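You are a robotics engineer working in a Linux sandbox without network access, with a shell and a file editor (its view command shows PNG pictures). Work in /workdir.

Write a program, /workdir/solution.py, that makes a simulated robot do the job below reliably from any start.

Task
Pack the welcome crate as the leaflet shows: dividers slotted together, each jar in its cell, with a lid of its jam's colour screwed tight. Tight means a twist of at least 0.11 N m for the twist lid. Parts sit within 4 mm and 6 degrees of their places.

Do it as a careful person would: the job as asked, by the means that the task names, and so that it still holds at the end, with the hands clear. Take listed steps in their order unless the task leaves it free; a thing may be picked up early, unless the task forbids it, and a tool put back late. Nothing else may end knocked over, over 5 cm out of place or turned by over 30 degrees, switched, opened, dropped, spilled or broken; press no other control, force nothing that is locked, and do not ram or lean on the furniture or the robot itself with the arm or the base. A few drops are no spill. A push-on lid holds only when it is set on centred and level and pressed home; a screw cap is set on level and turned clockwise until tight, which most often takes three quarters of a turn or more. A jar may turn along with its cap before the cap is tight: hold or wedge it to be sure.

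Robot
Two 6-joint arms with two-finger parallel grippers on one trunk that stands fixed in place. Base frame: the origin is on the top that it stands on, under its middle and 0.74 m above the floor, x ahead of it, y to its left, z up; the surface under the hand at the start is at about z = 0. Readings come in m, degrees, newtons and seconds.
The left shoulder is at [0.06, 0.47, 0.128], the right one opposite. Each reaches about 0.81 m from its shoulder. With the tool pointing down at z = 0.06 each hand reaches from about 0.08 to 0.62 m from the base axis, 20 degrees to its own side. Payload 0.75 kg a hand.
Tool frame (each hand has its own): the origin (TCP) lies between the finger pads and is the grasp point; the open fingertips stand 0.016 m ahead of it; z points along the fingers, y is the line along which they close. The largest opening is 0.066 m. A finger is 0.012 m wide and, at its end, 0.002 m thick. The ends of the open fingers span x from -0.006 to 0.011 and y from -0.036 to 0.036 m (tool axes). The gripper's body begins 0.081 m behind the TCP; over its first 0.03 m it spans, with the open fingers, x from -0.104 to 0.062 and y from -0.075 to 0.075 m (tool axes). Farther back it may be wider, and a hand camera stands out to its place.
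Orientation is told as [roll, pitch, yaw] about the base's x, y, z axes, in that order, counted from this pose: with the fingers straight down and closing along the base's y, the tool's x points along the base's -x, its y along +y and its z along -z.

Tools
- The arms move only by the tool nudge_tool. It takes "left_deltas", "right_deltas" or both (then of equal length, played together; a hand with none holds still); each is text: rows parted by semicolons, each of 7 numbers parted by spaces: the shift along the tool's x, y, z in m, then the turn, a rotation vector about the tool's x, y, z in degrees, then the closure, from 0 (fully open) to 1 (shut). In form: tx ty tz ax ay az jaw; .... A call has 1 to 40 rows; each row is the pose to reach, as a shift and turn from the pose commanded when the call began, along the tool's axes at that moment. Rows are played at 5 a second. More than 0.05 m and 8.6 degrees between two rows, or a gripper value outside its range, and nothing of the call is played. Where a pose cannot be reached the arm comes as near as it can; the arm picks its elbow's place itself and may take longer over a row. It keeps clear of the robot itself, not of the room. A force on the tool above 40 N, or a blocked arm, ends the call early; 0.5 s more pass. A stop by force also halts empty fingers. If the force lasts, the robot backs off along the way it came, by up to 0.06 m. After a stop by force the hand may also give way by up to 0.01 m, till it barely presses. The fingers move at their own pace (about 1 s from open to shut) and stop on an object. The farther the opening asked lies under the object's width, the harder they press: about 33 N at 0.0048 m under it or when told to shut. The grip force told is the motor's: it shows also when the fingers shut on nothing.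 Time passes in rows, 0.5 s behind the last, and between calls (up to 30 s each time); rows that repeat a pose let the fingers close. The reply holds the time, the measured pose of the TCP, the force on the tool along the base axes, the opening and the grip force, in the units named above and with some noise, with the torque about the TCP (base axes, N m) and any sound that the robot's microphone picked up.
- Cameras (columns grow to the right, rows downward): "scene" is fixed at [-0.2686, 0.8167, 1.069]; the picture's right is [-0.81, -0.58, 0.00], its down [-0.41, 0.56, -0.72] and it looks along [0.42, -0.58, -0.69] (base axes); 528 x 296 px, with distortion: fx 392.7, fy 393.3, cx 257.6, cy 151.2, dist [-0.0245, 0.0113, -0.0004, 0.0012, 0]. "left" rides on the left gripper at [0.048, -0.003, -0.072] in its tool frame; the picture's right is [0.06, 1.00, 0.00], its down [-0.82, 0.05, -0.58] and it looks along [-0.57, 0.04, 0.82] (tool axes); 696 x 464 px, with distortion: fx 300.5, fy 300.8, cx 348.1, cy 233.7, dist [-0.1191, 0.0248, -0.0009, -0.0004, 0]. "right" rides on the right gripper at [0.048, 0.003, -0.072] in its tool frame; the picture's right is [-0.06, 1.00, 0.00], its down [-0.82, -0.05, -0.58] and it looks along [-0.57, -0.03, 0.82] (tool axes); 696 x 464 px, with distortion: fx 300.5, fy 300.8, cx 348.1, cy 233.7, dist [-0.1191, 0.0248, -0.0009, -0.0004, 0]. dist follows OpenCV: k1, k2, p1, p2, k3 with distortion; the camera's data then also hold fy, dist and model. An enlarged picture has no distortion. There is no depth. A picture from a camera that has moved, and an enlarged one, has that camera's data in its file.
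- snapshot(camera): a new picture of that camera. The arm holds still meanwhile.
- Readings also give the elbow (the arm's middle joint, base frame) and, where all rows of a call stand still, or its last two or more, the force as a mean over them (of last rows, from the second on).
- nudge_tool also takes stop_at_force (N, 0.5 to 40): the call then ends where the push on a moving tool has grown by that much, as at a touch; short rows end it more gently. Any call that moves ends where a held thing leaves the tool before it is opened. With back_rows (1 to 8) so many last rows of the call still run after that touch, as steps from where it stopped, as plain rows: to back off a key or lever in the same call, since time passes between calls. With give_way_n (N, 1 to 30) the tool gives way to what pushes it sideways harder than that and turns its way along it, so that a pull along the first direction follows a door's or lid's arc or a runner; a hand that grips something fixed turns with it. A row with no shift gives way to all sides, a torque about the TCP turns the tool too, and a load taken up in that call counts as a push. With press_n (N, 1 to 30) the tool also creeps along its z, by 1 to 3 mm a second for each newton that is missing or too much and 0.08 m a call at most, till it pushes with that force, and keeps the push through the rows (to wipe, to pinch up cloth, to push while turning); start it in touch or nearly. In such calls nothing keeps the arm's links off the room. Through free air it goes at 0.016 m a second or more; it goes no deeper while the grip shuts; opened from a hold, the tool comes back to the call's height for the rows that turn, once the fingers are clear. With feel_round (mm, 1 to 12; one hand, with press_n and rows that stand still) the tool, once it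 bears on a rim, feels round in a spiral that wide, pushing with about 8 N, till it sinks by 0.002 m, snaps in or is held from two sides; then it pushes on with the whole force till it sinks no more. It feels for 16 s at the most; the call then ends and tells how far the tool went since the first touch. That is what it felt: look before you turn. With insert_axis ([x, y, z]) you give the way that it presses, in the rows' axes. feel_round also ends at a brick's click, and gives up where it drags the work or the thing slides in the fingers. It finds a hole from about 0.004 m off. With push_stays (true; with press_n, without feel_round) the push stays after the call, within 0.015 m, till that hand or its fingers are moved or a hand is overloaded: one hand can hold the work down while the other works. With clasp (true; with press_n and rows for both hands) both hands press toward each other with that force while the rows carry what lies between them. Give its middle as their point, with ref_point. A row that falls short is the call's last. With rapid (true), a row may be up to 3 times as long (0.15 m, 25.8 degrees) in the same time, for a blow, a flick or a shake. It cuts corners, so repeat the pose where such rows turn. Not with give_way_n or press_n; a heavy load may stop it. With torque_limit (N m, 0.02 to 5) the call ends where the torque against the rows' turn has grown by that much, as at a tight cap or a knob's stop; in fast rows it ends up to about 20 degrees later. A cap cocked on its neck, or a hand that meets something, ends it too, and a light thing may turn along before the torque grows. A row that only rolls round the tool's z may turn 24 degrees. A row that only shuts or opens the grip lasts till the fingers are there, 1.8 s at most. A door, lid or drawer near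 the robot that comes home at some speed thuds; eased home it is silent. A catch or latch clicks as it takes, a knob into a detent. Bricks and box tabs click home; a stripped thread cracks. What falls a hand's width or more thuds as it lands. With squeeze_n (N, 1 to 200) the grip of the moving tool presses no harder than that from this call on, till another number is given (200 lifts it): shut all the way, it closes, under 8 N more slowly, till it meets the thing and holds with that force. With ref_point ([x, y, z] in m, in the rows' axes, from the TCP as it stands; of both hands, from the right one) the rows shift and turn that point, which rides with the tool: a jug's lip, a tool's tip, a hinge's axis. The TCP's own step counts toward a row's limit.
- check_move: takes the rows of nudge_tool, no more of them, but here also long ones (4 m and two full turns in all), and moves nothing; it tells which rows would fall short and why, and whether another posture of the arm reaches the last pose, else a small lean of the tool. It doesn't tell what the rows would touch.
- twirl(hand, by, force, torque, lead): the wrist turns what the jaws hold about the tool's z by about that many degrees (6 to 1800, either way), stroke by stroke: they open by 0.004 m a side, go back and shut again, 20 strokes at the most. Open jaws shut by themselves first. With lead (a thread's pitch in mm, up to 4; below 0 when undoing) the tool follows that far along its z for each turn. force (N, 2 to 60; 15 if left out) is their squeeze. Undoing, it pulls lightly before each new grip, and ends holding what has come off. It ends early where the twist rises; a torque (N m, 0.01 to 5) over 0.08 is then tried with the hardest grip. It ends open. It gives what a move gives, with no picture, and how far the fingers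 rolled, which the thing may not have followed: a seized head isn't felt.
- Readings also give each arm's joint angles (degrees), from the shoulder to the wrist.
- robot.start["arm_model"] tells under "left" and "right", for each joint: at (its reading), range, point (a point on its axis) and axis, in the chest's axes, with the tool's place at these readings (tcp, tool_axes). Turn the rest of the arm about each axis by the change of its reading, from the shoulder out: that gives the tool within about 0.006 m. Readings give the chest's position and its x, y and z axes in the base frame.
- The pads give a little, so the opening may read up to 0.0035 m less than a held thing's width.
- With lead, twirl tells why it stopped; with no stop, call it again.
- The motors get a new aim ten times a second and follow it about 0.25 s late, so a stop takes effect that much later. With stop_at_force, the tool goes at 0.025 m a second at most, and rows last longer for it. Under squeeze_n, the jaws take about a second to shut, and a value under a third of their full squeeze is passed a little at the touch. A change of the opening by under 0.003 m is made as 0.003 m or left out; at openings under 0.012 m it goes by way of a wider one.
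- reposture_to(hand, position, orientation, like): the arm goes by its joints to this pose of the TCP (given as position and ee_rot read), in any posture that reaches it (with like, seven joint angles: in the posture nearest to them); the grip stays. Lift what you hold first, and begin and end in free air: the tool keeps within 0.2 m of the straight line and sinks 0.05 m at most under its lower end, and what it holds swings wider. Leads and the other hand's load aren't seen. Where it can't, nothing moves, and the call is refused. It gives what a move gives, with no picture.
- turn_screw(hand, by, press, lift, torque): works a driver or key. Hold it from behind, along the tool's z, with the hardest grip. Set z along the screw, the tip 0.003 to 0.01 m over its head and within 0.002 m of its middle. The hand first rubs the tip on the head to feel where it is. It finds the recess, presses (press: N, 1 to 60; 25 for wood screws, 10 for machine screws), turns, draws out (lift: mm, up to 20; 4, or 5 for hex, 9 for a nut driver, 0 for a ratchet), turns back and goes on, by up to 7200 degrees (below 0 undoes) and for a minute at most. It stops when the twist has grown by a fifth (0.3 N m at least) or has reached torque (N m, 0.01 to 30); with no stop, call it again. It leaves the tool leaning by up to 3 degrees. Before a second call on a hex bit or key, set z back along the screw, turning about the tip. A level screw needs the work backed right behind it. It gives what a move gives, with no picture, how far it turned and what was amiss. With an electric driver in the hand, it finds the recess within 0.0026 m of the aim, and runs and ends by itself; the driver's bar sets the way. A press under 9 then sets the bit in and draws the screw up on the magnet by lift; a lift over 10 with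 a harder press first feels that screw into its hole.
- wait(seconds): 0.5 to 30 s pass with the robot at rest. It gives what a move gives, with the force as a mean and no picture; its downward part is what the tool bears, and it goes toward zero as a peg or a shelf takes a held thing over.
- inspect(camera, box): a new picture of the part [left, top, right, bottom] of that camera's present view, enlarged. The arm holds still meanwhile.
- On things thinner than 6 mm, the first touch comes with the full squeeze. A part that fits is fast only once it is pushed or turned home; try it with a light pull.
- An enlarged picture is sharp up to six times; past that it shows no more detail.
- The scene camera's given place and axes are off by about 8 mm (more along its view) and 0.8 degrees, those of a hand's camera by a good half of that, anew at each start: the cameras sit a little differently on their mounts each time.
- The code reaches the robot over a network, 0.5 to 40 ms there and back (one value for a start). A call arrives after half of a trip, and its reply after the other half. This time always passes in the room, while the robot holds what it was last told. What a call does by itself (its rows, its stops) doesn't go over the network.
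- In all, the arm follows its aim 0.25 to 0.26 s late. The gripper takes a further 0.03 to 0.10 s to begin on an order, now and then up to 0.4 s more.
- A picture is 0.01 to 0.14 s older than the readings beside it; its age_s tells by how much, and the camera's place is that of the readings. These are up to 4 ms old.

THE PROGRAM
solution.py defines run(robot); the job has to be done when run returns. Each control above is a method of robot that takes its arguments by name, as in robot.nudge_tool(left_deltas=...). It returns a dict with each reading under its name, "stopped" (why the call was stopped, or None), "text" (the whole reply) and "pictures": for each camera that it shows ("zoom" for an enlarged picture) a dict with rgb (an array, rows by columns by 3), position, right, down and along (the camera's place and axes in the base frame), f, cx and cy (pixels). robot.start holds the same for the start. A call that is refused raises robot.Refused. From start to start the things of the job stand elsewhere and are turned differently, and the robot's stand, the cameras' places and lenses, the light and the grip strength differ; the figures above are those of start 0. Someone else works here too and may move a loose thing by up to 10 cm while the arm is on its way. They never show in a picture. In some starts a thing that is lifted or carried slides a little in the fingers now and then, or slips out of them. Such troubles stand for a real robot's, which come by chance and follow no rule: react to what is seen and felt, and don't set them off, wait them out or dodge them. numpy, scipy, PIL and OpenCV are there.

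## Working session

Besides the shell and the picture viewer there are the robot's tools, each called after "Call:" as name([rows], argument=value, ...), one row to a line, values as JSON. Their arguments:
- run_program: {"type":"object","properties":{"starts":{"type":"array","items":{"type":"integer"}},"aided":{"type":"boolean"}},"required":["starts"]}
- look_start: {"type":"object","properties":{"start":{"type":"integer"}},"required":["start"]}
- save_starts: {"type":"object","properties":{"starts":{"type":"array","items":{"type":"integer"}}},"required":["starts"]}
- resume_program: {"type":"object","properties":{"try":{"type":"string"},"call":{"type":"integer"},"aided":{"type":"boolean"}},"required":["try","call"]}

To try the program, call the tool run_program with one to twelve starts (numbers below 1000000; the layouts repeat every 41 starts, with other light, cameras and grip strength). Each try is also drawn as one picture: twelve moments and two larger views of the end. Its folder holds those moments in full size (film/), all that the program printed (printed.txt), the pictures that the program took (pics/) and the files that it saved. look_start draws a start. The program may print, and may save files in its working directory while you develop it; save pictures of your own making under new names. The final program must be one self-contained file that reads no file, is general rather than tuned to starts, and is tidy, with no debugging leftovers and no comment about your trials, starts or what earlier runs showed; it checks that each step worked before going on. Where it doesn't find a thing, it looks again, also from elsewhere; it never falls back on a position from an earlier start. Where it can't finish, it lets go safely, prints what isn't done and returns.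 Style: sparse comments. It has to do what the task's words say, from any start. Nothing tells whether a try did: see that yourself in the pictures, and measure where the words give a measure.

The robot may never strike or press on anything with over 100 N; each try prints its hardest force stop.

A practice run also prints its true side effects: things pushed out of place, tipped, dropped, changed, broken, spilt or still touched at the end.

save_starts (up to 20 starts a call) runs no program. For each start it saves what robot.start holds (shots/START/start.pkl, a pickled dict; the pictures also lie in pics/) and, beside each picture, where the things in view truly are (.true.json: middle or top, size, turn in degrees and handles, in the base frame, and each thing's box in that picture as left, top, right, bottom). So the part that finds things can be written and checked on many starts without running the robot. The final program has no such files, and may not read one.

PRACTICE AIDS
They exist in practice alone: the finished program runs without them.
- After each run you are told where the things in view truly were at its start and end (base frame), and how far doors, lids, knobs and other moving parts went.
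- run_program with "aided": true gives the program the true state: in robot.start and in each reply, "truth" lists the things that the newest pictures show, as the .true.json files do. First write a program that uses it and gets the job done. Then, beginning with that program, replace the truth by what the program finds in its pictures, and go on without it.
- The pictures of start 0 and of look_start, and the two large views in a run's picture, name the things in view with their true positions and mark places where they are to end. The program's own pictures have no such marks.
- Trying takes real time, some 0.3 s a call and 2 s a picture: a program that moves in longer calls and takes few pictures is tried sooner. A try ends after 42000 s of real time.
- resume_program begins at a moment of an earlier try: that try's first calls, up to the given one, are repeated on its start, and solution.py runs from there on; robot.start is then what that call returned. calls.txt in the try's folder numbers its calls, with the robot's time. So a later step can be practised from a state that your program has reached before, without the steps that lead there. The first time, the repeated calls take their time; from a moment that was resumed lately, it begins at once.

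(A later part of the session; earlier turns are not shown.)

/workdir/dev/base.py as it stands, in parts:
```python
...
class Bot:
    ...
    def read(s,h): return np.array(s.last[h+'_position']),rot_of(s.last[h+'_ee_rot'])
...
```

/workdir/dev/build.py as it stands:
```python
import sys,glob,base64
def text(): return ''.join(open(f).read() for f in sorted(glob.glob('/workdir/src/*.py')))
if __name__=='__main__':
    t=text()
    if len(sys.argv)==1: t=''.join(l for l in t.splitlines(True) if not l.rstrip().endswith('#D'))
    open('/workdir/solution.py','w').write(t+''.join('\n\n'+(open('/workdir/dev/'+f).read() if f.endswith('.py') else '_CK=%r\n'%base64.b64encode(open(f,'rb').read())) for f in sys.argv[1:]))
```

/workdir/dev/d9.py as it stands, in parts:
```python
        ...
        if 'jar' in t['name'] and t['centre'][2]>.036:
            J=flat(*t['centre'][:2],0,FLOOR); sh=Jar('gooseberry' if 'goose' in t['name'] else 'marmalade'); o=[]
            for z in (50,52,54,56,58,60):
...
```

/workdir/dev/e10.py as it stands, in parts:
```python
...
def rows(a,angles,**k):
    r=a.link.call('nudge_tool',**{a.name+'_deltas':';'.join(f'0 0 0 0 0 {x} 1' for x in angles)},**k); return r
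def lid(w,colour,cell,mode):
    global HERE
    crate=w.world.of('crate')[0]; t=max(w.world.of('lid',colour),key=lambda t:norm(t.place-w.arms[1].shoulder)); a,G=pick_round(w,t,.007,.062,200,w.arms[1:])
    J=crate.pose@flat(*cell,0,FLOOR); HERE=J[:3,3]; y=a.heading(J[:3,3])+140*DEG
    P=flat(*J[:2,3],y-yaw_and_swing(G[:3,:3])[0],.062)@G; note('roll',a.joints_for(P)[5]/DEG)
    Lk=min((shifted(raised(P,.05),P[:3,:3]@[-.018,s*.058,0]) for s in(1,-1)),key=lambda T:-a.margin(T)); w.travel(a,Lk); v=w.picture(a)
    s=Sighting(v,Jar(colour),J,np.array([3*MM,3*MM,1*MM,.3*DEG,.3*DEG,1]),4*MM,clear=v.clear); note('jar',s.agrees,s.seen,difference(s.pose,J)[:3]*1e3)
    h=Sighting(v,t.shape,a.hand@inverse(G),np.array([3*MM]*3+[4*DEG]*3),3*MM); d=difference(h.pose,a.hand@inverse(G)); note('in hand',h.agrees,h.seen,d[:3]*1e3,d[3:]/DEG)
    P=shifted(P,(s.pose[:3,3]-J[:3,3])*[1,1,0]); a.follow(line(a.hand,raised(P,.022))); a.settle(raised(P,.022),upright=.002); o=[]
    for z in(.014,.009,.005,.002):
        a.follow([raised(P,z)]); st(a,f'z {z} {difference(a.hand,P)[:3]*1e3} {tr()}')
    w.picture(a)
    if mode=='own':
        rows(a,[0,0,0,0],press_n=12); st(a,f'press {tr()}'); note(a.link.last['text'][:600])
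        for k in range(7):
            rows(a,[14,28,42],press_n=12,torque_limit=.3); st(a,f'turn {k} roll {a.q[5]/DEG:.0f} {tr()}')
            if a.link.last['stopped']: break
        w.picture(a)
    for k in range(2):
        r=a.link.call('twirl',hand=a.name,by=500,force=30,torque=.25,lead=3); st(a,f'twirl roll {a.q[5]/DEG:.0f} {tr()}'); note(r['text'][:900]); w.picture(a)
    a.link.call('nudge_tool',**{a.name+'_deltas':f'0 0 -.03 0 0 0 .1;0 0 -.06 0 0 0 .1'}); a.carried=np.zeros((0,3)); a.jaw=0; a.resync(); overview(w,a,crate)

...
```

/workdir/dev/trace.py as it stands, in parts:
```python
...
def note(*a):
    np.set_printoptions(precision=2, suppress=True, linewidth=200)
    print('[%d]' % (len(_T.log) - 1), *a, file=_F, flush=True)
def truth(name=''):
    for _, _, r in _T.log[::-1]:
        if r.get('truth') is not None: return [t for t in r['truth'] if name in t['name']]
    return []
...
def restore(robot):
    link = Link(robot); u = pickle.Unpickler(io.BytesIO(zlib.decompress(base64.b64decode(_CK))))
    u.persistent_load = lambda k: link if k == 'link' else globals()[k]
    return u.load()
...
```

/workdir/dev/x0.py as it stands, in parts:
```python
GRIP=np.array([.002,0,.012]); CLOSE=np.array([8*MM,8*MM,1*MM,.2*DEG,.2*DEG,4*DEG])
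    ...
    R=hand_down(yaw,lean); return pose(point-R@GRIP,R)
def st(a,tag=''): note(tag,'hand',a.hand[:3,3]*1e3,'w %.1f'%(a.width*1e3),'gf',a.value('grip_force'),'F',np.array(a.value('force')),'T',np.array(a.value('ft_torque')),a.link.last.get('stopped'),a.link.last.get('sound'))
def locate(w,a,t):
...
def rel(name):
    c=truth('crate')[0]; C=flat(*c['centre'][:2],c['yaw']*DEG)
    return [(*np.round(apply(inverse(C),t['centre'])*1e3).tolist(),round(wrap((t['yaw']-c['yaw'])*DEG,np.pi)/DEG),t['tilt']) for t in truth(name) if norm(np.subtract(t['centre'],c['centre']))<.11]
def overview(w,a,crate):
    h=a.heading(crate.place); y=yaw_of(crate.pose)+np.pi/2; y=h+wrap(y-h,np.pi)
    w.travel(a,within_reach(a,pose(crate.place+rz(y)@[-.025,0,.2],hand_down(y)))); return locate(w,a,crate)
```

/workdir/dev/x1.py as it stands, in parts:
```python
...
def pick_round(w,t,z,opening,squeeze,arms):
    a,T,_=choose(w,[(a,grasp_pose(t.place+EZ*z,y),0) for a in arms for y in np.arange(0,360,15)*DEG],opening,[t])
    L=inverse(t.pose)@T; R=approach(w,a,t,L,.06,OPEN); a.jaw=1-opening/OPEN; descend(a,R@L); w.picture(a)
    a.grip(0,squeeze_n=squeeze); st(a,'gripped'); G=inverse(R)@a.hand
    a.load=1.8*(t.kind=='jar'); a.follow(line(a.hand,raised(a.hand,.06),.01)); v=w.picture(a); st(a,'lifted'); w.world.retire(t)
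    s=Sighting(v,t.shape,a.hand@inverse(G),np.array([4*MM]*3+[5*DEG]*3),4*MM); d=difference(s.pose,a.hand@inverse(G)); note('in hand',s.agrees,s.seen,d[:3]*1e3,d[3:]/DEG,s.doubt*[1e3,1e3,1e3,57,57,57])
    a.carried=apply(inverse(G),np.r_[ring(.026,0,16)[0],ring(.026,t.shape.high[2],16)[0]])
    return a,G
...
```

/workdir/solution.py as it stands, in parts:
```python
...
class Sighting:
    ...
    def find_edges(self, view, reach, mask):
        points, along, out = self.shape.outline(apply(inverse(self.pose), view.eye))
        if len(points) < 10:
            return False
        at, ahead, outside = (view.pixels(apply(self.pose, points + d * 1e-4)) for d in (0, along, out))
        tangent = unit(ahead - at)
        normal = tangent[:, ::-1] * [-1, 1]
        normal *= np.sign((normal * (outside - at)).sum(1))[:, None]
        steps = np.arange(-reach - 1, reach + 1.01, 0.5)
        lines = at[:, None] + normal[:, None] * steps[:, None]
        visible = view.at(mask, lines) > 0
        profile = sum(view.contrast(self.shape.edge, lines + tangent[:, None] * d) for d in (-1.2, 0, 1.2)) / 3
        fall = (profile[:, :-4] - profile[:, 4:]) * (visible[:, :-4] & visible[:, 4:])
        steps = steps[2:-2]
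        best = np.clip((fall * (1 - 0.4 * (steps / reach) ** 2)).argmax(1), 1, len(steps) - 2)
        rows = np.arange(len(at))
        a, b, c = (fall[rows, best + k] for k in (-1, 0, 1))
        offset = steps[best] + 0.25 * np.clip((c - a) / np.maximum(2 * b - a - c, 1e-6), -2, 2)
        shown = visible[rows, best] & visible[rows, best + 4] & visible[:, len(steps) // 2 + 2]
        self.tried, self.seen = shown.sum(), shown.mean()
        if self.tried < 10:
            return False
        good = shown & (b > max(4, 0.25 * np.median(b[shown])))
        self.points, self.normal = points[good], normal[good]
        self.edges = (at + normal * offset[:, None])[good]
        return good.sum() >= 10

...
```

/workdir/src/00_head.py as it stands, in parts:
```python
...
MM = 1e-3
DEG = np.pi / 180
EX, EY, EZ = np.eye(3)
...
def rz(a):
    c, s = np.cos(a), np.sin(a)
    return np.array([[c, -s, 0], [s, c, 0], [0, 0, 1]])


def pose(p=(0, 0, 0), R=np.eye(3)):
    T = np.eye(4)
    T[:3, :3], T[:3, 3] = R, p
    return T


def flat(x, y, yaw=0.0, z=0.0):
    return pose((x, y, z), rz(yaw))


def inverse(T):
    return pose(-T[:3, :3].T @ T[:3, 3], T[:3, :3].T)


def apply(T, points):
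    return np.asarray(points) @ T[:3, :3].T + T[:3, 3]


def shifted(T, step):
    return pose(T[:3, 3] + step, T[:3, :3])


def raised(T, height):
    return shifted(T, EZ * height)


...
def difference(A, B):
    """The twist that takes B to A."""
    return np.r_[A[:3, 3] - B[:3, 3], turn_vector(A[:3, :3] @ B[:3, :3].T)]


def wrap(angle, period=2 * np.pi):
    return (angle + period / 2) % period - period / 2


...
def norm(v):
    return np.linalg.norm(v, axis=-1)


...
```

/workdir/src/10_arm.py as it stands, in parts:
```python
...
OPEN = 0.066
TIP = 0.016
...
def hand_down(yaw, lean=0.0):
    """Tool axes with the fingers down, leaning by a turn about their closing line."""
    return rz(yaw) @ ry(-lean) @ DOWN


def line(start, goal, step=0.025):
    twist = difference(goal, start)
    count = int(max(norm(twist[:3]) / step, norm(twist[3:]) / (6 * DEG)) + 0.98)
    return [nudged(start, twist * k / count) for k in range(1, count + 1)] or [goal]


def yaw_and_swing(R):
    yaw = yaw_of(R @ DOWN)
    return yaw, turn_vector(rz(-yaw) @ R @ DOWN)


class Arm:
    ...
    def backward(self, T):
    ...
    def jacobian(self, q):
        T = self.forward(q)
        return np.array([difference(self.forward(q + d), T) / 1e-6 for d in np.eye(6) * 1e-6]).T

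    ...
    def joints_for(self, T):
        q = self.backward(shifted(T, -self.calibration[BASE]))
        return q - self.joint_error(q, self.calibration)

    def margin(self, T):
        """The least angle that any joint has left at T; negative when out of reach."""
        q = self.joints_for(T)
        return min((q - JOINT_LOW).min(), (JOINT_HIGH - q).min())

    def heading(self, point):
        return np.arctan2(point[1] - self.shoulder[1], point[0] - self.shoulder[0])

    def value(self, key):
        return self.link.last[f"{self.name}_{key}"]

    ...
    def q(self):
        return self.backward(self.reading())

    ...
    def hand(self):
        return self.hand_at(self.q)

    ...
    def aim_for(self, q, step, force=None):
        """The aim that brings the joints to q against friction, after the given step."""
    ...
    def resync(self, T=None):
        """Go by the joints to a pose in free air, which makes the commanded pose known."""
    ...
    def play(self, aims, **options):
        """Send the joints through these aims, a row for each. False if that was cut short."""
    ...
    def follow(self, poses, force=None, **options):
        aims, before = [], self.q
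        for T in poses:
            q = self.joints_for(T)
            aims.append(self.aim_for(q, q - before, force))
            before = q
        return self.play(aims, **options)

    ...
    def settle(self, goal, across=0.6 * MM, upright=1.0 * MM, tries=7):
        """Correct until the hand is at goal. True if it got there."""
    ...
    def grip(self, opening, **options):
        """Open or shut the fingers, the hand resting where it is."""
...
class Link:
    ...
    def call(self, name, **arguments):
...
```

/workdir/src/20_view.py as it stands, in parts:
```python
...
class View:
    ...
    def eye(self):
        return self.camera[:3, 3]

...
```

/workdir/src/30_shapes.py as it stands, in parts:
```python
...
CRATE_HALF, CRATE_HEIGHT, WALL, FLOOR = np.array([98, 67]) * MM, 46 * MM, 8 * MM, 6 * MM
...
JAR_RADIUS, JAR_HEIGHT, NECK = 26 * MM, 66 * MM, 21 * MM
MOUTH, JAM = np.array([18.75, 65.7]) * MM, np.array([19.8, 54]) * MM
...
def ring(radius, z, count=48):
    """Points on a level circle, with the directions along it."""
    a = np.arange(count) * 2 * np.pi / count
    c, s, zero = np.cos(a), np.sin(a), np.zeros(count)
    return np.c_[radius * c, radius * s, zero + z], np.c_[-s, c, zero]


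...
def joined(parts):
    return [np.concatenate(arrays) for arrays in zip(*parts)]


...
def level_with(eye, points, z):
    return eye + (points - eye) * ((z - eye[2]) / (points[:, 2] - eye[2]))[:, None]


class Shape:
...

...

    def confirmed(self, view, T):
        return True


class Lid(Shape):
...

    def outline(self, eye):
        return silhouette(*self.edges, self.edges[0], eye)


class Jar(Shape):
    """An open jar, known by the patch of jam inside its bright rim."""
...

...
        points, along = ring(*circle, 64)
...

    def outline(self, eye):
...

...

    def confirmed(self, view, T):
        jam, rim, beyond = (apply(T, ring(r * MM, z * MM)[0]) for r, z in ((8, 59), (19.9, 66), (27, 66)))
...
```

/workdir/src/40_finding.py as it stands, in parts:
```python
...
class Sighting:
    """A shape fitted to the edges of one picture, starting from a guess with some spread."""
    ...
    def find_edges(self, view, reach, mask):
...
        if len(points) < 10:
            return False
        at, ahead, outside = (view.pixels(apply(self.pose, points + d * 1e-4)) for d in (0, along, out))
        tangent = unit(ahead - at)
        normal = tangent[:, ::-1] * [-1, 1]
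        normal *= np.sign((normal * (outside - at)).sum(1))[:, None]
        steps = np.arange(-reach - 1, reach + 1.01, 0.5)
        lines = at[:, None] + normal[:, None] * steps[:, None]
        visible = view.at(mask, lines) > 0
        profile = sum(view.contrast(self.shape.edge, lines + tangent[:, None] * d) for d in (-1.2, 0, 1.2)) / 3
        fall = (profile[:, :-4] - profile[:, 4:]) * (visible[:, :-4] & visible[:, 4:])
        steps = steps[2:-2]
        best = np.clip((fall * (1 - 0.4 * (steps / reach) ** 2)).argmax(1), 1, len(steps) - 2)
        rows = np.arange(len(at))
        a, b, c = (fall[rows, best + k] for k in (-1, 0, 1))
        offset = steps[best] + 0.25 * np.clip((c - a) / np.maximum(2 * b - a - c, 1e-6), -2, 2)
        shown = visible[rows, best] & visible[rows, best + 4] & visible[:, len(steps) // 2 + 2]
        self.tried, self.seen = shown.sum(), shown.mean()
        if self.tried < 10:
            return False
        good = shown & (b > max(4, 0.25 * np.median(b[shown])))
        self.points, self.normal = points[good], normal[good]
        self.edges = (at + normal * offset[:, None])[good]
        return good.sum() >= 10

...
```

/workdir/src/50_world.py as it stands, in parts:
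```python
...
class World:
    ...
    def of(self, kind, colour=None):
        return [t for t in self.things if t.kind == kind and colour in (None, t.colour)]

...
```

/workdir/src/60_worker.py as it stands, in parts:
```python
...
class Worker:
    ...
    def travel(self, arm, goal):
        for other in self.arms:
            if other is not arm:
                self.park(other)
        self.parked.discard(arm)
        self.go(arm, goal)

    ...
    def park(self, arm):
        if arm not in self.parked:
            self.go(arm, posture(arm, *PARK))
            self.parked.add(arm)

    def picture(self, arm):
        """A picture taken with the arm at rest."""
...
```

View /workdir/view/m.png

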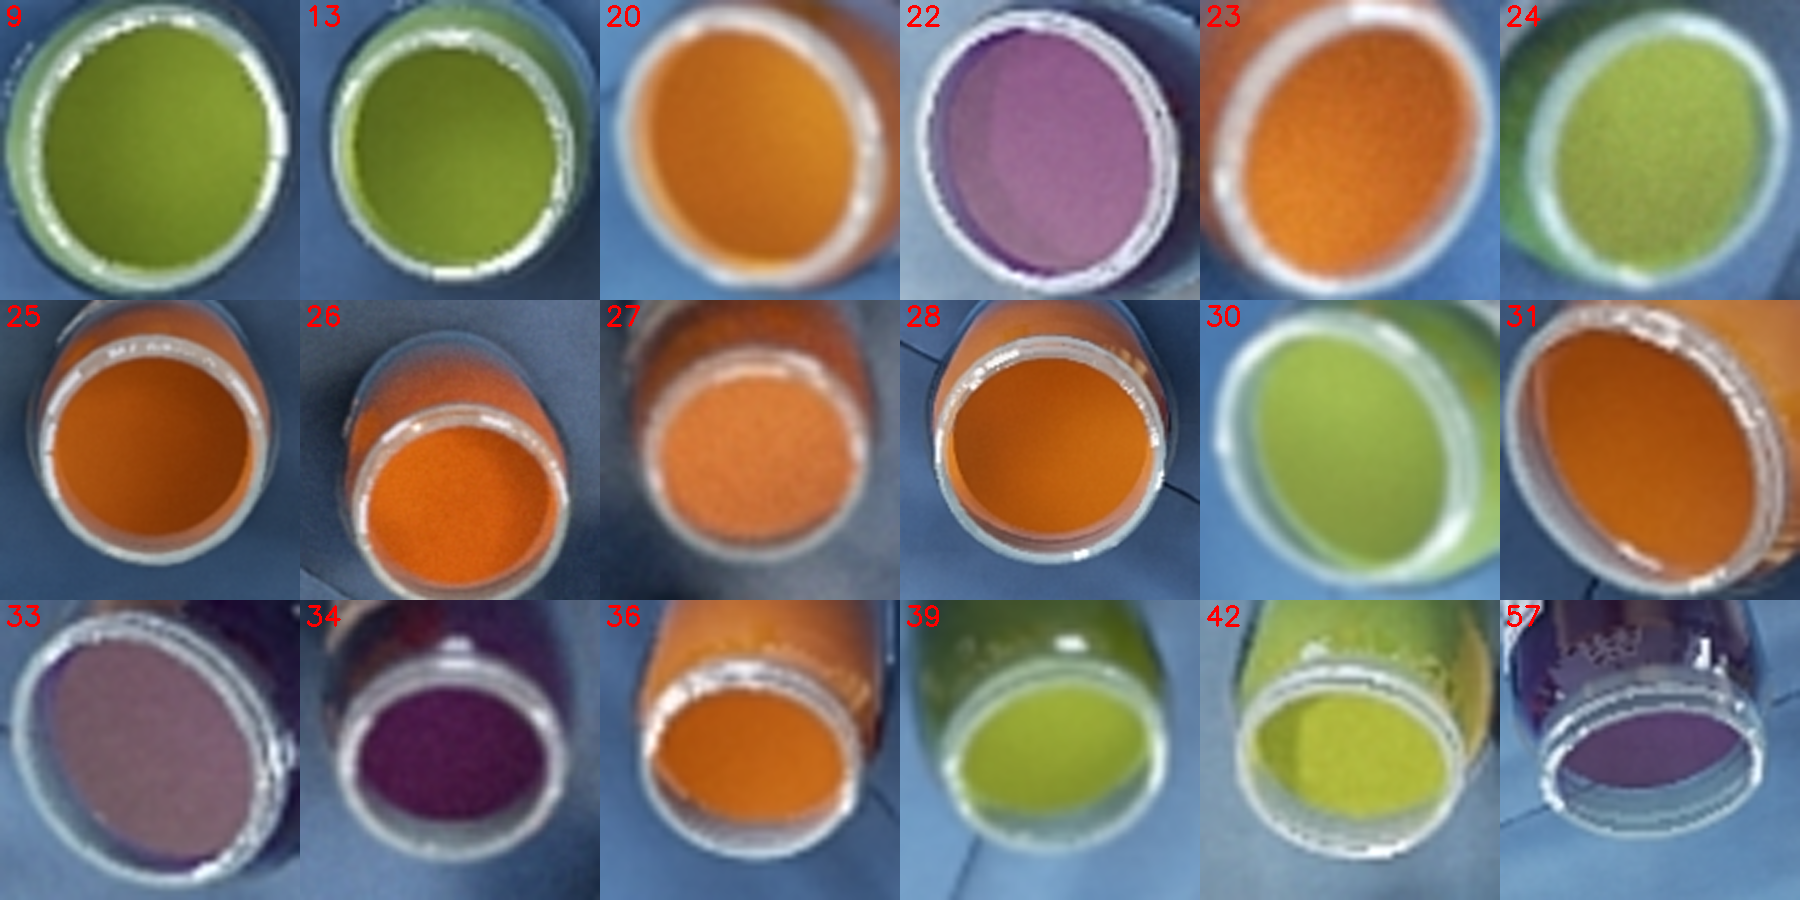

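```bash
cd /workdir
python - <<'E'
s=open('src/30_shapes.py').read()
s=s.replace('''    def confirmed(self, view, T):
        return True
''','''    def sharp_outline(self, eye):
        return self.outline(eye)

    def confirmed(self, view, T):
        return True
''')
old=s[s.index("    def outline(self, eye):\n        parts = []\n        for circle"):s.index("    def confirmed(self, view, T):\n        jam")]
new='''    def arc(self, eye, circle, within):
        points, along = ring(*circle, 64)
        keep = norm(level_with(eye, points, within[1])[:, :2]) < within[0]
        return points[keep], along[keep], np.cross(along, EZ)[keep]

    def outline(self, eye):
        return joined([self.arc(eye, MOUTH, JAM), self.arc(eye, JAM, MOUTH)])

    def sharp_outline(self, eye):
        """Seen steeply, the jam's far edge blurs into the glass of the neck."""
        slanting = norm(eye[:2]) > 0.6 * (eye[2] - JAR_HEIGHT)
        return self.outline(eye) if slanting else self.arc(eye, MOUTH, JAM + [1 * MM, 0])

'''
s=s.replace(old,new); open('src/30_shapes.py','w').write(s)
s=open('src/40_finding.py').read()
s=s.replace("points, along, out = self.shape.outline(apply(inverse(self.pose), view.eye))","points, along, out = self.shape.sharp_outline(apply(inverse(self.pose), view.eye))")
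open('src/40_finding.py','w').write(s)
E
cat > dev/e11.py <<'E'
def tr():
    T=[t for t in truth() if norm(np.subtract(t['centre'][:2],HERE[:2]))<.02 and t['centre'][2]>.03]
    j=[t for t in T if 'jar' in t['name']]; l=[t for t in T if 'lid' in t['name']]
    return ' '.join(f"{t['name'][-3:]}({t['centre'][0]*1e3:.0f},{t['centre'][1]*1e3:.0f},{t['centre'][2]*1e3:.0f}) y{t['yaw']:.0f} t{t['tilt']}" for t in j+l)+(f" rel {wrap((l[0]['yaw']-j[0]['yaw'])*DEG)/DEG:.0f}" if j and l else '')
def brief(a,tag): note(tag,'roll %.1f'%(a.q[5]/DEG),a.hand[:3,3]*1e3,'F',np.array(a.value('force')),'Tz',a.value('ft_torque')[2],tr(),(a.link.last['stopped'] or '')[:40],a.link.last.get('sound') or '')
def rows(a,angles,**k):
    return a.link.call('nudge_tool',**{a.name+'_deltas':';'.join(f'0 0 0 0 0 {x} 1' for x in angles)},**k)
def lid(w,t,cell,press):
    global HERE
    GRIP[0]=0
    crate=w.world.of('crate')[0]; a,G=pick_round(w,t,.007,.062,200,w.arms[1:])
    J=crate.pose@flat(*cell,0,FLOOR); HERE=J[:3,3]; y=a.heading(J[:3,3])+150*DEG
    P=flat(*J[:2,3],y-yaw_and_swing(G[:3,:3])[0],.066)@G
    Lk=min((shifted(raised(P,.05),P[:3,:3]@[-.018,s*.058,0]) for s in(1,-1)),key=lambda T:-a.margin(T)); w.travel(a,Lk); v=w.picture(a)
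    s=Sighting(v,Jar(t.colour),J,np.array([3*MM,3*MM,1*MM,.3*DEG,.3*DEG,1]),4*MM,clear=v.clear); note('jar',s.agrees,s.seen,difference(s.pose,J)[:3]*1e3,s.doubt[:3]*1e3)
    h=Sighting(v,t.shape,a.hand@inverse(G),np.array([2*MM,2*MM,.7*MM]+[2*DEG]*3),3*MM); d=difference(h.pose,a.hand@inverse(G)); note('in hand',h.agrees,h.seen,d[:3]*1e3,d[3:]/DEG,apply(inverse(a.hand),h.pose[:3,3])*1e3)
    P=shifted(P,(s.pose[:3,3]-J[:3,3]-d[:3])*[1,1,0]); a.follow(line(a.hand,raised(P,.013))); a.settle(raised(P,.013),upright=.002)
    for z in(.008,.004,.0,-.002):
        a.follow([raised(P,z)]); brief(a,f'z {z} {difference(a.hand,P)[:3]*1e3}')
    for stroke in range(3):
        stop=False
        for k in range(7):
            rows(a,[14,28,42,42],press_n=press,torque_limit=.25); brief(a,f'turn {k}')
            if a.link.last['stopped']: stop=True; break
        if stop:
            for k in range(4): rows(a,[2,2],press_n=press); brief(a,'more')
        w.picture(a)
        H=a.hand; a.link.call('nudge_tool',**{a.name+'_deltas':'0 0 -.001 0 0 0 .15;'*4+'0 0 -.02 0 0 0 .15;0 0 -.03 0 0 0 .15'}); a.jaw=.15; a.resync(); brief(a,'open')
        if stop: break
        Q=shifted(P,EZ*(H[2,3]-P[2,3])); a.follow(a.arc(a.hand,raised(Q,.02))); a.settle(raised(Q,.012)); a.follow([Q]); a.settle(Q); a.grip(0); brief(a,'regrip')
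    a.carried=np.zeros((0,3)); a.jaw=0; overview(w,a,crate); note(rel('div'),rel('jar'))
def run(robot):
    w=restore(robot); a=w.arms[1]; far=lambda c:max(w.world.of('lid',c),key=lambda t:norm(t.place-a.shoulder))
    lid(w,far('gooseberry'),(0,-.031),10); lid(w,far('marmalade'),(.062,.031),20); w.park(a)
E
python dev/build.py x0.py x1.py e11.py trace.py runs/013_start17/ck254.ck
```

```text
(no output)
```

Call:
resume_program(try="013_start17", call=254, aided=true)

```text
start 17: the program ran to its end; ended at 642 s after 211 calls; force stops 0; side effects: none; picture: runs/017_start17/film.png
truly, at the start (base frame, m): welcome crate middle [0.274, -0.009, 0.023], turned 84.0 degrees; long divider middle [0.467, -0.348, 0.027], turned -51.0 degrees; short divider middle [0.436, -0.373, 0.027], turned -51.0 degrees; short divider middle [0.405, -0.398, 0.027], turned -51.0 degrees; small damson jam jar middle [0.115, -0.035, 0.033], turned 171.0 degrees; small damson jam jar middle [0.127, 0.047, 0.033], turned 165.0 degrees; small gooseberry jam jar middle [0.45, 0.195, 0.033], turned 19.0 degrees; small gooseberry jam jar middle [0.429, 0.316, 0.033], turned -154.0 degrees; small marmalade jar middle [0.313, 0.321, 0.033], turned -87.0 degrees; small marmalade jar middle [0.174, 0.305, 0.033], turned -174.0 degrees; twist lid middle [0.329, -0.255, 0.006], turned -160.0 degrees; twist lid middle [0.686, -0.328, 0.006], turned 63.0 degrees; twist lid middle [0.124, -0.346, 0.006], turned -5.0 degrees; twist lid middle [0.361, -0.509, 0.006], turned 61.0 degrees; twist lid middle [0.411, -0.139, 0.006], turned 76.0 degrees; twist lid middle [0.422, -0.21, 0.006], turned -84.0 degrees
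truly, at the end (base frame, m): welcome crate middle [0.271, 0.0, 0.023], turned 83.0 degrees; long divider middle [0.271, -0.001, 0.025], turned 83.0 degrees; short divider middle [0.274, 0.03, 0.025], turned 2.0 degrees; short divider middle [0.267, -0.032, 0.025], turned -6.0 degrees; small damson jam jar middle [0.115, -0.035, 0.033], turned 171.0 degrees; small damson jam jar middle [0.127, 0.047, 0.033], turned 165.0 degrees; small gooseberry jam jar middle [0.3, -0.006, 0.039], turned 128.0 degrees; small gooseberry jam jar middle [0.242, 0.0, 0.039], turned 145.0 degrees; small marmalade jar middle [0.313, 0.321, 0.033], turned -87.0 degrees; small marmalade jar middle [0.246, 0.058, 0.039], turned 33.0 degrees; twist lid middle [0.329, -0.255, 0.006], turned -160.0 degrees; twist lid middle [0.686, -0.328, 0.006], turned 63.0 degrees; twist lid middle [0.124, -0.346, 0.006], turned -5.0 degrees; twist lid middle [0.3, -0.006, 0.069], turned 153.0 degrees; twist lid middle [0.246, 0.058, 0.069], turned -166.0 degrees; twist lid middle [0.422, -0.21, 0.006], turned -84.0 degrees
```

```bash
cd /workdir; cat $(ls -d runs/* | tail -1)/notes.txt | cut -c1-250
```

```text
[0] choose right 14.87081645457332 0.1280943942234496
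[4] locate lid 0.00 1.00 1.00 [-0.53 -0.07 -1.7 ] [-0.01 -0.   -0.  ] doubt [0.11 0.07 3.98]
[8] down True [ 0.19 -0.29 -0.61] hand [ 357.75 -510.36   19.61] w 62.0 gf 0.1 F [-0.7  0.3  3.9] T [ 0.12  0.33 -0.12] None None
[13] gripped hand [ 358.34 -510.88   19.39] w 47.2 gf 32.8 F [ 5.9 -1.6  0.1] T [0.08 0.06 0.  ] None None
[16] lifted hand [ 358.43 -511.06   80.18] w 47.2 gf 32.3 F [ 1.6  1.4 -9.5] T [-0.06 -0.35 -0.03] None None
[16] in hand 0.8947368421052632 0.7916666666666666 [-0.84 -0.26  1.58] [ 0.29  0.34 -0.  ] [0.15 0.07 0.28 0.92 0.9  4.97]
[21] jar 1.0 1.0 [-0.77 -2.05  0.12] [0.35 0.62 0.96]
[21] in hand 0.7567567567567568 0.7708333333333334 [0.17 0.64 0.85] [-1.64  1.32 -0.  ] [ 0.9  -0.19 18.54]
[24] z 0.008 [-0.52 -0.78  5.58] roll -150.0 [304.02 -14.01  90.97] F [ -5.8 -11.6  -1.3] Tz -0.01 jar(306,-11,39) y-17 t0 lid(305,-12,78) y-87 t1 rel -70  
[25] z 0.004 [-0.4  -0.57  2.15] roll -149.8 [304.14 -13.8   87.54] F [ 7.6 14.7  0.1] Tz 0.03 jar(306,-11,39) y-17 t0 lid(305,-12,75) y-87 t0 rel -70  
[26] z 0.0 [-0.59 -1.04 -0.35] roll -150.0 [303.95 -14.28  85.04] F [ 6.6 15.  11. ] Tz 0.0 jar(305,-12,39) y-17 t0 lid(305,-12,72) y-87 t0 rel -70  
[27] z -0.002 [-0.09 -0.55 -0.47] roll -150.0 [304.45 -13.78  84.92] F [ 2.7  7.  14.7] Tz -0.02 jar(305,-12,39) y-17 t1 lid(306,-12,72) y-87 t1 rel -70  
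[28] turn 0 roll -108.1 [305.19 -11.49  84.07] F [ 3.5  8.4 19.9] Tz 0.06 jar(306,-10,39) y-23 t0 lid(306,-10,72) y-129 t0 rel -106  
[29] turn 1 roll -66.1 [305.5  -11.1   83.76] F [-3.1 -4.2  8.4] Tz 0.06 jar(306,-10,39) y-23 t0 lid(306,-10,71) y-171 t0 rel -148  
[30] turn 2 roll -24.0 [306.41 -10.89  83.13] F [ 3.8  8.8 19.9] Tz 0.07 jar(307,-10,39) y-23 t0 lid(307,-10,71) y146 t0 rel 169  
[31] turn 3 roll 17.7 [306.82 -10.7   82.31] F [ 6.  12.9 17.8] Tz 0.09 jar(307,-10,39) y-24 t0 lid(307,-10,70) y105 t0 rel 129  
[32] turn 4 roll 59.9 [307.22 -11.    81.61] F [ 3.1  5.8 19.6] Tz 0.06 jar(307,-9,39) y-25 t0 lid(307,-9,70) y62 t0 rel 87  
[33] turn 5 roll 102.0 [307.01 -11.39  81.12] F [-0.6 -3.2 14.8] Tz 0.02 jar(307,-9,39) y-25 t0 lid(307,-9,70) y20 t0 rel 45  
[34] turn 6 roll 143.5 [307.43 -10.09  80.6 ] F [-0.4 -1.1 11.2] Tz 0.15 jar(308,-7,39) y-52 t0 lid(308,-7,69) y-22 t0 rel 30  
[39] open roll 144.2 [304.32 -14.99  82.81] F [-3.2 -5.7 -2.3] Tz 0.0 jar(307,-8,39) y-53 t0 lid(307,-8,69) y-23 t0 rel 30  
[47] regrip roll -149.9 [304.88 -12.68  81.21] F [ 5.1 11.7  3.9] Tz 0.03 jar(304,-12,39) y-38 t0 lid(304,-12,69) y-8 t0 rel 30  
[48] turn 0 roll -108.6 [308.71 -11.4   80.71] F [ 7.8 14.  14.4] Tz 0.22 jar(308,-9,39) y-78 t0 lid(308,-9,69) y-49 t0 rel 29  
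[49] turn 1 roll -66.5 [308.23 -10.49  79.79] F [ 5.9  9.7 14.8] Tz 0.17 jar(308,-7,39) y-115 t0 lid(308,-7,69) y-89 t0 rel 26  
[50] turn 2 roll -24.9 [307.55  -9.08  78.66] F [ 7.9 14.1 15.8] Tz 0.16 jar(308,-5,39) y-155 t0 lid(308,-5,69) y-129 t0 rel 26  
[51] turn 3 roll 17.1 [305.68  -7.77  76.55] F [ 6.  11.7 14.4] Tz 0.18 jar(308,-4,39) y169 t0 lid(308,-4,69) y-165 t0 rel 26  
[52] turn 4 roll 59.2 [304.5   -6.96  75.84] F [ 4.2 10.8 14.4] Tz 0.2 jar(308,-5,39) y127 t0 lid(308,-5,69) y153 t0 rel 26  
[53] turn 5 roll 101.0 [304.89  -7.06  75.84] F [ 2.8  8.8 15.3] Tz 0.29 jar(308,-7,39) y86 t0 lid(308,-7,69) y112 t0 rel 26  
[54] turn 6 roll 143.5 [306.78  -8.07  75.53] F [ 3.7  4.2 14.4] Tz 0.19 jar(308,-9,39) y44 t0 lid(308,-9,69) y69 t0 rel 25  
[59] open roll 144.4 [303.47 -14.66  76.93] F [-1.6 -3.8 -2.5] Tz -0.02 jar(307,-10,39) y42 t0 lid(307,-10,69) y67 t0 rel 25  
[73] regrip roll -149.8 [304.39 -13.45  75.29] F [-0.7 -0.1 -0.4] Tz 0.0 jar(305,-12,39) y53 t0 lid(305,-12,69) y78 t0 rel 25  
[74] turn 0 roll -108.8 [307.54 -10.58  75.09] F [ 7.  11.1 13.2] Tz 0.23 jar(308,-9,39) y12 t0 lid(308,-9,69) y38 t0 rel 26  
[75] turn 1 roll -66.8 [307.16 -10.26  74.96] F [ 7.5 13.  15.8] Tz 0.21 jar(308,-8,39) y-29 t0 lid(307,-8,69) y-4 t1 rel 25  
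[76] turn 2 roll -24.5 [307.37  -9.67  74.44] F [ 5.6  9.2 18. ] Tz 0.19 jar(308,-8,39) y-71 t0 lid(308,-8,69) y-46 t0 rel 25  
[77] turn 3 roll 16.8 [307.8   -7.38  74.31] F [ 3.9  9.2 12.6] Tz 0.25 jar(308,-5,39) y-112 t1 lid(308,-5,70) y-87 t1 rel 25  
[78] turn 4 roll 58.6 [307.71  -6.99  74.5 ] F [ 0.8  4.  14.1] Tz 0.37 jar(309,-4,40) y-153 t2 lid(309,-5,70) y-129 t2 rel 24  
[79] turn 5 roll 101.2 [306.91  -7.08  74.8 ] F [ 3.4  8.5 14.9] Tz 0.2 jar(308,-5,40) y165 t2 lid(308,-6,70) y-171 t2 rel 24  
[80] turn 6 roll 143.5 [306.88  -8.96  74.14] F [ 6.  10.9 17.7] Tz 0.15 jar(308,-8,39) y122 t1 lid(307,-8,70) y146 t1 rel 24  
[85] open roll 144.1 [303.96 -15.45  77.14] F [-1. -4. -2.] Tz -0.01 jar(307,-9,39) y118 t0 lid(307,-9,69) y142 t0 rel 24  
[96] regrip roll -149.7 [304.8  -12.95  74.29] F [-2.  -3.3  0.3] Tz 0.01 jar(304,-12,39) y130 t0 lid(304,-12,69) y154 t0 rel 24  
[100] locate crate 0.00 0.95 0.87 [0.84 1.66 0.41] [0.   0.1  0.22] doubt [0.06 0.08 0.04]
[100] [(-0.0, 1.0, 25.0, 0, 0), (31.0, 0.0, 25.0, -84, 0), (-31.0, 1.0, 25.0, 89, 0)] [(-3.0, -29.0, 39.0, 44, 0), (-2.0, 31.0, 39.0, 65, 0), (62.0, 32.0, 39.0, -84, 0)]
[100] choose right 14.975464406629394 0.013811243336293326
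[104] locate lid 0.00 0.94 1.00 [-0.21  0.82 -1.32] [-0.02  0.01  0.  ] doubt [0.1  0.1  3.98]
[113] down False [-0.42 -0.24 -0.05] hand [ 410.49 -140.47   19.05] w 62.0 gf 0.1 F [11.7 11.5 -3.6] T [ 0.02 -0.14  0.04] None None
[117] gripped hand [ 410.09 -140.67   19.05] w 46.8 gf 33.5 F [-5.9 -4.7 -0.7] T [ 0.22 -0.35  0.04] None None
[121] lifted hand [ 410.48 -139.75   79.71] w 46.8 gf 32.5 F [ 2.4  3.3 -7.3] T [ 0.33 -0.24 -0.06] None None
[121] in hand 0.9722222222222222 0.75 [-0.78 -0.77  1.83] [0.17 0.24 0.  ] [0.12 0.12 0.28 0.89 0.87 4.97]
[125] jar 1.0 1.0 [-0.51 -0.38  0.05] [0.62 0.41 0.97]
[125] in hand 0.918918918918919 0.7708333333333334 [0.64 0.51 1.34] [ 0.1   1.41 -0.01] [ 0.84  0.01 17.72]
[127] z 0.008 [-0.07  0.33  6.53] roll -149.9 [249.47  56.73  91.58] F [10.6 30.8  2.1] Tz -0.02 jar(250,58,39) y180 t0 lid(250,58,80) y-109 t0 rel 71  
[128] z 0.004 [-0.16  0.25  3.63] roll -149.7 [249.37  56.65  88.68] F [ 9.8 29.9  1.9] Tz 0.02 jar(250,58,39) y180 t0 lid(250,58,77) y-109 t0 rel 71  
[129] z 0.0 [-0.25 -0.01 -0.87] roll -149.7 [249.29  56.39  84.19] F [10.3 30.7  1.8] Tz 0.02 jar(250,58,39) y180 t0 lid(250,58,72) y-109 t0 rel 71  
[130] z -0.002 [-0.14  0.1  -0.98] roll -149.6 [249.39  56.5   84.08] F [ 8.4 28.2  2.1] Tz 0.0 jar(250,58,39) y179 t0 lid(250,58,72) y-109 t0 rel 72  
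[131] turn 0 roll -108.1 [251.74  57.96  82.85] F [ 6.3 17.3 14.4] Tz 0.04 jar(253,59,39) y170 t0 lid(253,59,72) y-150 t0 rel 40  
[132] turn 1 roll -66.2 [251.86  58.8   81.91] F [ 1.3  6.8 23.2] Tz 0.06 jar(253,60,39) y170 t0 lid(253,60,71) y168 t0 rel -2  
[133] turn 2 roll -23.9 [252.99  60.4   81.06] F [ 0.4 -1.9 18.9] Tz 0.06 jar(253,61,39) y169 t0 lid(253,61,71) y125 t0 rel -44  
[134] turn 3 roll 17.7 [253.8   61.    79.63] F [-2.8 -7.4 21.5] Tz 0.01 jar(254,62,39) y169 t0 lid(254,62,71) y83 t0 rel -86  
[135] turn 4 roll 59.5 [255.31  60.72  76.32] F [ 0.6 -1.1 24. ] Tz 0.15 jar(254,62,39) y169 t0 lid(254,62,70) y41 t0 rel -128  
[136] turn 5 roll 101.2 [256.41  59.83  75.41] F [-0.9 -4.3 26.6] Tz 0.21 jar(254,63,39) y140 t1 lid(254,63,70) y-1 t1 rel -141  
[137] turn 6 roll 142.9 [252.65  63.05  74.9 ] F [ 1.9  3.8 27.3] Tz 0.3 jar(252,68,39) y102 t0 lid(252,68,70) y-43 t0 rel -145  
[144] open roll 144.5 [251.27  58.33  72.64] F [1.6 5.2 0.3] Tz -0.02 jar(252,67,39) y99 t0 lid(252,67,70) y-45 t0 rel -144  
[155] regrip roll -149.6 [249.23  57.38  75.15] F [ 7.5 25.9  7.6] Tz -0.02 jar(250,59,39) y115 t0 lid(250,59,70) y11 t0 rel -104  
[156] turn 0 roll -108.2 [253.07  59.1   75.22] F [ 6.6 16.8 18.5] Tz 0.06 jar(254,61,39) y97 t1 lid(254,60,71) y-31 t2 rel -128  
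[157] turn 1 roll -66.6 [252.82  61.71  74.95] F [ 4.8 13.7 25.9] Tz 0.21 jar(254,64,40) y62 t2 lid(254,63,71) y-73 t2 rel -135  
[158] turn 2 roll -25.0 [253.02  61.82  74.25] F [ 3.4  7.8 23.9] Tz 0.21 jar(254,63,39) y21 t0 lid(253,63,70) y-115 t0 rel -136  
[159] turn 3 roll 16.9 [255.86  65.5   74.37] F [ 7.  15.8 26.3] Tz 0.27 jar(256,68,39) y-20 t1 lid(256,67,70) y-156 t1 rel -136  
[160] turn 4 roll 59.3 [256.46  64.    74.66] F [-1.8 -7.6 20.9] Tz 0.22 jar(255,67,40) y-48 t2 lid(256,66,71) y161 t2 rel -151  
[161] turn 5 roll 101.2 [260.6  60.   74.7] F [ 3.2 -1.3 22. ] Tz 0.3 jar(255,67,40) y-66 t2 lid(254,66,70) y114 t2 rel -180  
[162] turn 6 roll 143.2 [255.3   59.73  73.55] F [ -2.8 -11.7  21.2] Tz 0.22 jar(254,69,39) y-104 t1 lid(254,69,70) y75 t1 rel 179  
[168] open roll 144.2 [252.64  55.61  71.89] F [ -5.3 -13.9  -3.8] Tz -0.01 jar(253,67,39) y-108 t0 lid(253,67,70) y71 t0 rel 179  
[183] regrip roll -149.6 [248.13  57.48  74.67] F [-0.8 -2.1  0.6] Tz 0.01 jar(248,59,40) y-88 t1 lid(248,58,70) y90 t1 rel 178  
[184] turn 0 roll -108.7 [253.18  60.5   73.82] F [ 7.1 16.8 19.9] Tz 0.2 jar(251,63,39) y-123 t1 lid(251,62,70) y55 t1 rel 178  
[185] turn 1 roll -66.9 [252.02  62.32  74.07] F [ 4.8 12.9 24.2] Tz 0.31 jar(251,66,40) y-164 t2 lid(251,66,70) y13 t2 rel 177  
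[186] turn 2 roll -24.8 [251.14  63.73  73.66] F [ -4.2 -12.6  19.7] Tz 0.27 jar(251,68,39) y155 t0 lid(251,68,69) y-28 t0 rel 177  
[187] turn 3 roll 17.4 [249.17  65.63  74.42] F [-0.9 -1.4 23.4] Tz 0.16 jar(249,68,39) y118 t1 lid(250,68,70) y-65 t1 rel 177  
[188] turn 4 roll 58.3 [251.86  64.62  74.41] F [ 1.7  2.5 27.8] Tz 0.52 jar(250,67,40) y90 t2 lid(251,66,70) y-106 t2 rel 164  
[189] turn 5 roll 101.1 [253.73  62.72  74.22] F [ -6.2 -19.1  16.5] Tz 0.25 jar(252,67,40) y49 t2 lid(251,66,70) y-149 t2 rel 162  
[190] turn 6 roll 143.6 [251.83  62.94  73.45] F [ -4.5 -12.4  22.1] Tz 0.22 jar(252,68,39) y6 t0 lid(252,68,69) y168 t0 rel 162  
[195] open roll 144.2 [250.75  57.32  68.41] F [ -4.1 -13.5  -4.7] Tz -0.01 jar(251,67,39) y4 t1 lid(251,67,70) y165 t1 rel 161  
[206] regrip roll -149.7 [248.04  58.09  74.05] F [ -5.5 -13.    0. ] Tz -0.06 jar(246,57,39) y33 t1 lid(246,57,70) y-166 t1 rel 161  
[210] locate crate 0.00 0.96 0.88 [ 4.41 -6.36  0.61] [0.01 0.07 0.6 ] doubt [0.06 0.08 0.04]
[210] [(-1.0, -0.0, 25.0, 0, 0), (30.0, 1.0, 25.0, -81, 0), (-32.0, 0.0, 25.0, -89, 0)] [(-2.0, -30.0, 39.0, 45, 0), (-4.0, 29.0, 39.0, 62, 0), (55.0, 32.0, 39.0, -50, 0)]
```

```bash
cd /workdir
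cat > dev/e12.py <<'E'
def bear(a,poses,press,**k):
    aims=[]
    for T in poses:
        q=a.joints_for(T); step=np.linalg.solve(a.jacobian(q),[0,0,-.002,0,0,-.02]); aims.append(a.aim_for(q,step,-EZ*press))
    return a.play(aims,**k)
def rolled(P,deg): return P@pose(R=rz(deg*DEG))
def tz(a,n=3):
    v=[a.value('ft_torque')[2]]
    for _ in range(n-1): a.link.call('wait',seconds=.5); v.append(a.value('ft_torque')[2])
    return np.mean(v)
def brief(a,tag): note(tag,'roll %.1f lag %.2f'%(a.q[5]/DEG,(a.backward(a.aim)[5]-a.q[5])/DEG),np.round(a.hand[:3,3]*1e3,1),'Fz',a.value('force')[2],'Tz',a.value('ft_torque')[2],tr(),(a.link.last['stopped'] or '')[:40],a.link.last.get('sound') or '')
def lid(w,t,cell,mode):
    global HERE
    GRIP[0]=0
    crate=w.world.of('crate')[0]; a,G=pick_round(w,t,.0095,.062,200,w.arms[1:])
    J=crate.pose@flat(*cell,0,FLOOR); HERE=J[:3,3]; y=a.heading(J[:3,3])+162*DEG
    P=flat(*J[:2,3],y-yaw_and_swing(G[:3,:3])[0],.066)@G
    Lk=min((shifted(raised(P,.05),P[:3,:3]@[-.018,s*.058,0]) for s in(1,-1)),key=lambda T:-a.margin(T)); w.travel(a,Lk); v=w.picture(a)
    s=Sighting(v,Jar(t.colour),J,np.array([3*MM,3*MM,1*MM,.3*DEG,.3*DEG,1]),4*MM,clear=v.clear)
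    h=Sighting(v,t.shape,a.hand@inverse(G),np.array([2*MM,2*MM,.7*MM]+[2*DEG]*3),3*MM); d=difference(h.pose,a.hand@inverse(G))
    P=shifted(P,(s.pose[:3,3]-J[:3,3]-d[:3])*[1,1,0]); a.follow(line(a.hand,raised(P,.013))); a.settle(raised(P,.013),upright=.002)
    a.follow([raised(P,z) for z in(.008,.004,0)]); brief(a,'on')
    bear(a,[P,P],5); brief(a,'press')
    for k in range(4): bear(a,[raised(rolled(P,60*k+x),-.0005*k) for x in range(6,61,6)],5); brief(a,'run')
    for x in range(248,321,8):
        bear(a,[raised(rolled(P,x),-.0025)]*2,16 if mode else 5); brief(a,'tight')
    a.grip(.056); H=a.hand; a.follow(line(H,raised(H,.025),.008)); brief(a,'off'); w.picture(a)
    a.jaw=1-.040/OPEN; Q=pose([*P[:2,3],.0755+TIP],hand_down(a.heading(J[:3,3])+60*DEG)); a.follow(a.arc(a.hand,raised(Q,.015))); a.settle(raised(Q,.008),upright=.002); a.follow([raised(Q,.003),Q]); brief(a,'top')
    x=0
    for press in(12,20,28):
        bear(a,[rolled(Q,x)]*2,press); brief(a,f'press {press}')
        for k in range(5): x+=3; bear(a,[rolled(Q,x)]*2,press); brief(a,'  turn')
    a.follow([rolled(Q,x)]); H=a.hand; a.follow(line(H,raised(H,.025),.008)); brief(a,'off')
    a.carried=np.zeros((0,3)); a.jaw=0; overview(w,a,crate); note(rel('div'),rel('jar'))
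def run(robot):
    w=restore(robot); a=w.arms[1]; far=lambda c:max(w.world.of('lid',c),key=lambda t:norm(t.place-a.shoulder))
    lid(w,far('gooseberry'),(0,-.031),1); lid(w,far('marmalade'),(.062,.031),0); w.park(a)
E
python dev/build.py x0.py x1.py e11.py e12.py trace.py runs/013_start17/ck254.ck
```

```text
(no output)
```

Call:
resume_program(try="013_start17", call=254, aided=true)

```text
start 17: the program ran to its end; ended at 548 s after 165 calls; force stops 17, the hardest at 58 N; side effects: none; picture: runs/018_start17/film.png
truly, at the start (base frame, m): welcome crate middle [0.274, -0.009, 0.023], turned 84.0 degrees; long divider middle [0.467, -0.348, 0.027], turned -51.0 degrees; short divider middle [0.436, -0.373, 0.027], turned -51.0 degrees; short divider middle [0.405, -0.398, 0.027], turned -51.0 degrees; small damson jam jar middle [0.115, -0.035, 0.033], turned 171.0 degrees; small damson jam jar middle [0.127, 0.047, 0.033], turned 165.0 degrees; small gooseberry jam jar middle [0.45, 0.195, 0.033], turned 19.0 degrees; small gooseberry jam jar middle [0.429, 0.316, 0.033], turned -154.0 degrees; small marmalade jar middle [0.313, 0.321, 0.033], turned -87.0 degrees; small marmalade jar middle [0.174, 0.305, 0.033], turned -174.0 degrees; twist lid middle [0.329, -0.255, 0.006], turned -160.0 degrees; twist lid middle [0.686, -0.328, 0.006], turned 63.0 degrees; twist lid middle [0.124, -0.346, 0.006], turned -5.0 degrees; twist lid middle [0.361, -0.509, 0.006], turned 61.0 degrees; twist lid middle [0.411, -0.139, 0.006], turned 76.0 degrees; twist lid middle [0.422, -0.21, 0.006], turned -84.0 degrees
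truly, at the end (base frame, m): welcome crate middle [0.274, -0.007, 0.023], turned 84.0 degrees; long divider middle [0.274, -0.007, 0.025], turned 84.0 degrees; short divider middle [0.277, 0.024, 0.025], turned -5.0 degrees; short divider middle [0.27, -0.038, 0.025], turned -8.0 degrees; small damson jam jar middle [0.115, -0.035, 0.033], turned 171.0 degrees; small damson jam jar middle [0.127, 0.047, 0.033], turned 165.0 degrees; small gooseberry jam jar middle [0.302, -0.013, 0.039], turned -108.0 degrees; small gooseberry jam jar middle [0.243, -0.004, 0.039], turned 151.0 degrees; small marmalade jar middle [0.313, 0.321, 0.033], turned -87.0 degrees; small marmalade jar middle [0.248, 0.059, 0.039], turned 171.0 degrees; twist lid middle [0.329, -0.255, 0.006], turned -160.0 degrees; twist lid middle [0.686, -0.328, 0.006], turned 63.0 degrees; twist lid middle [0.124, -0.346, 0.006], turned -5.0 degrees; twist lid middle [0.302, -0.013, 0.069], turned -76.0 degrees; twist lid middle [0.459, -0.124, 0.006], turned 76.0 degrees; twist lid middle [0.422, -0.21, 0.006], turned -84.0 degrees
```

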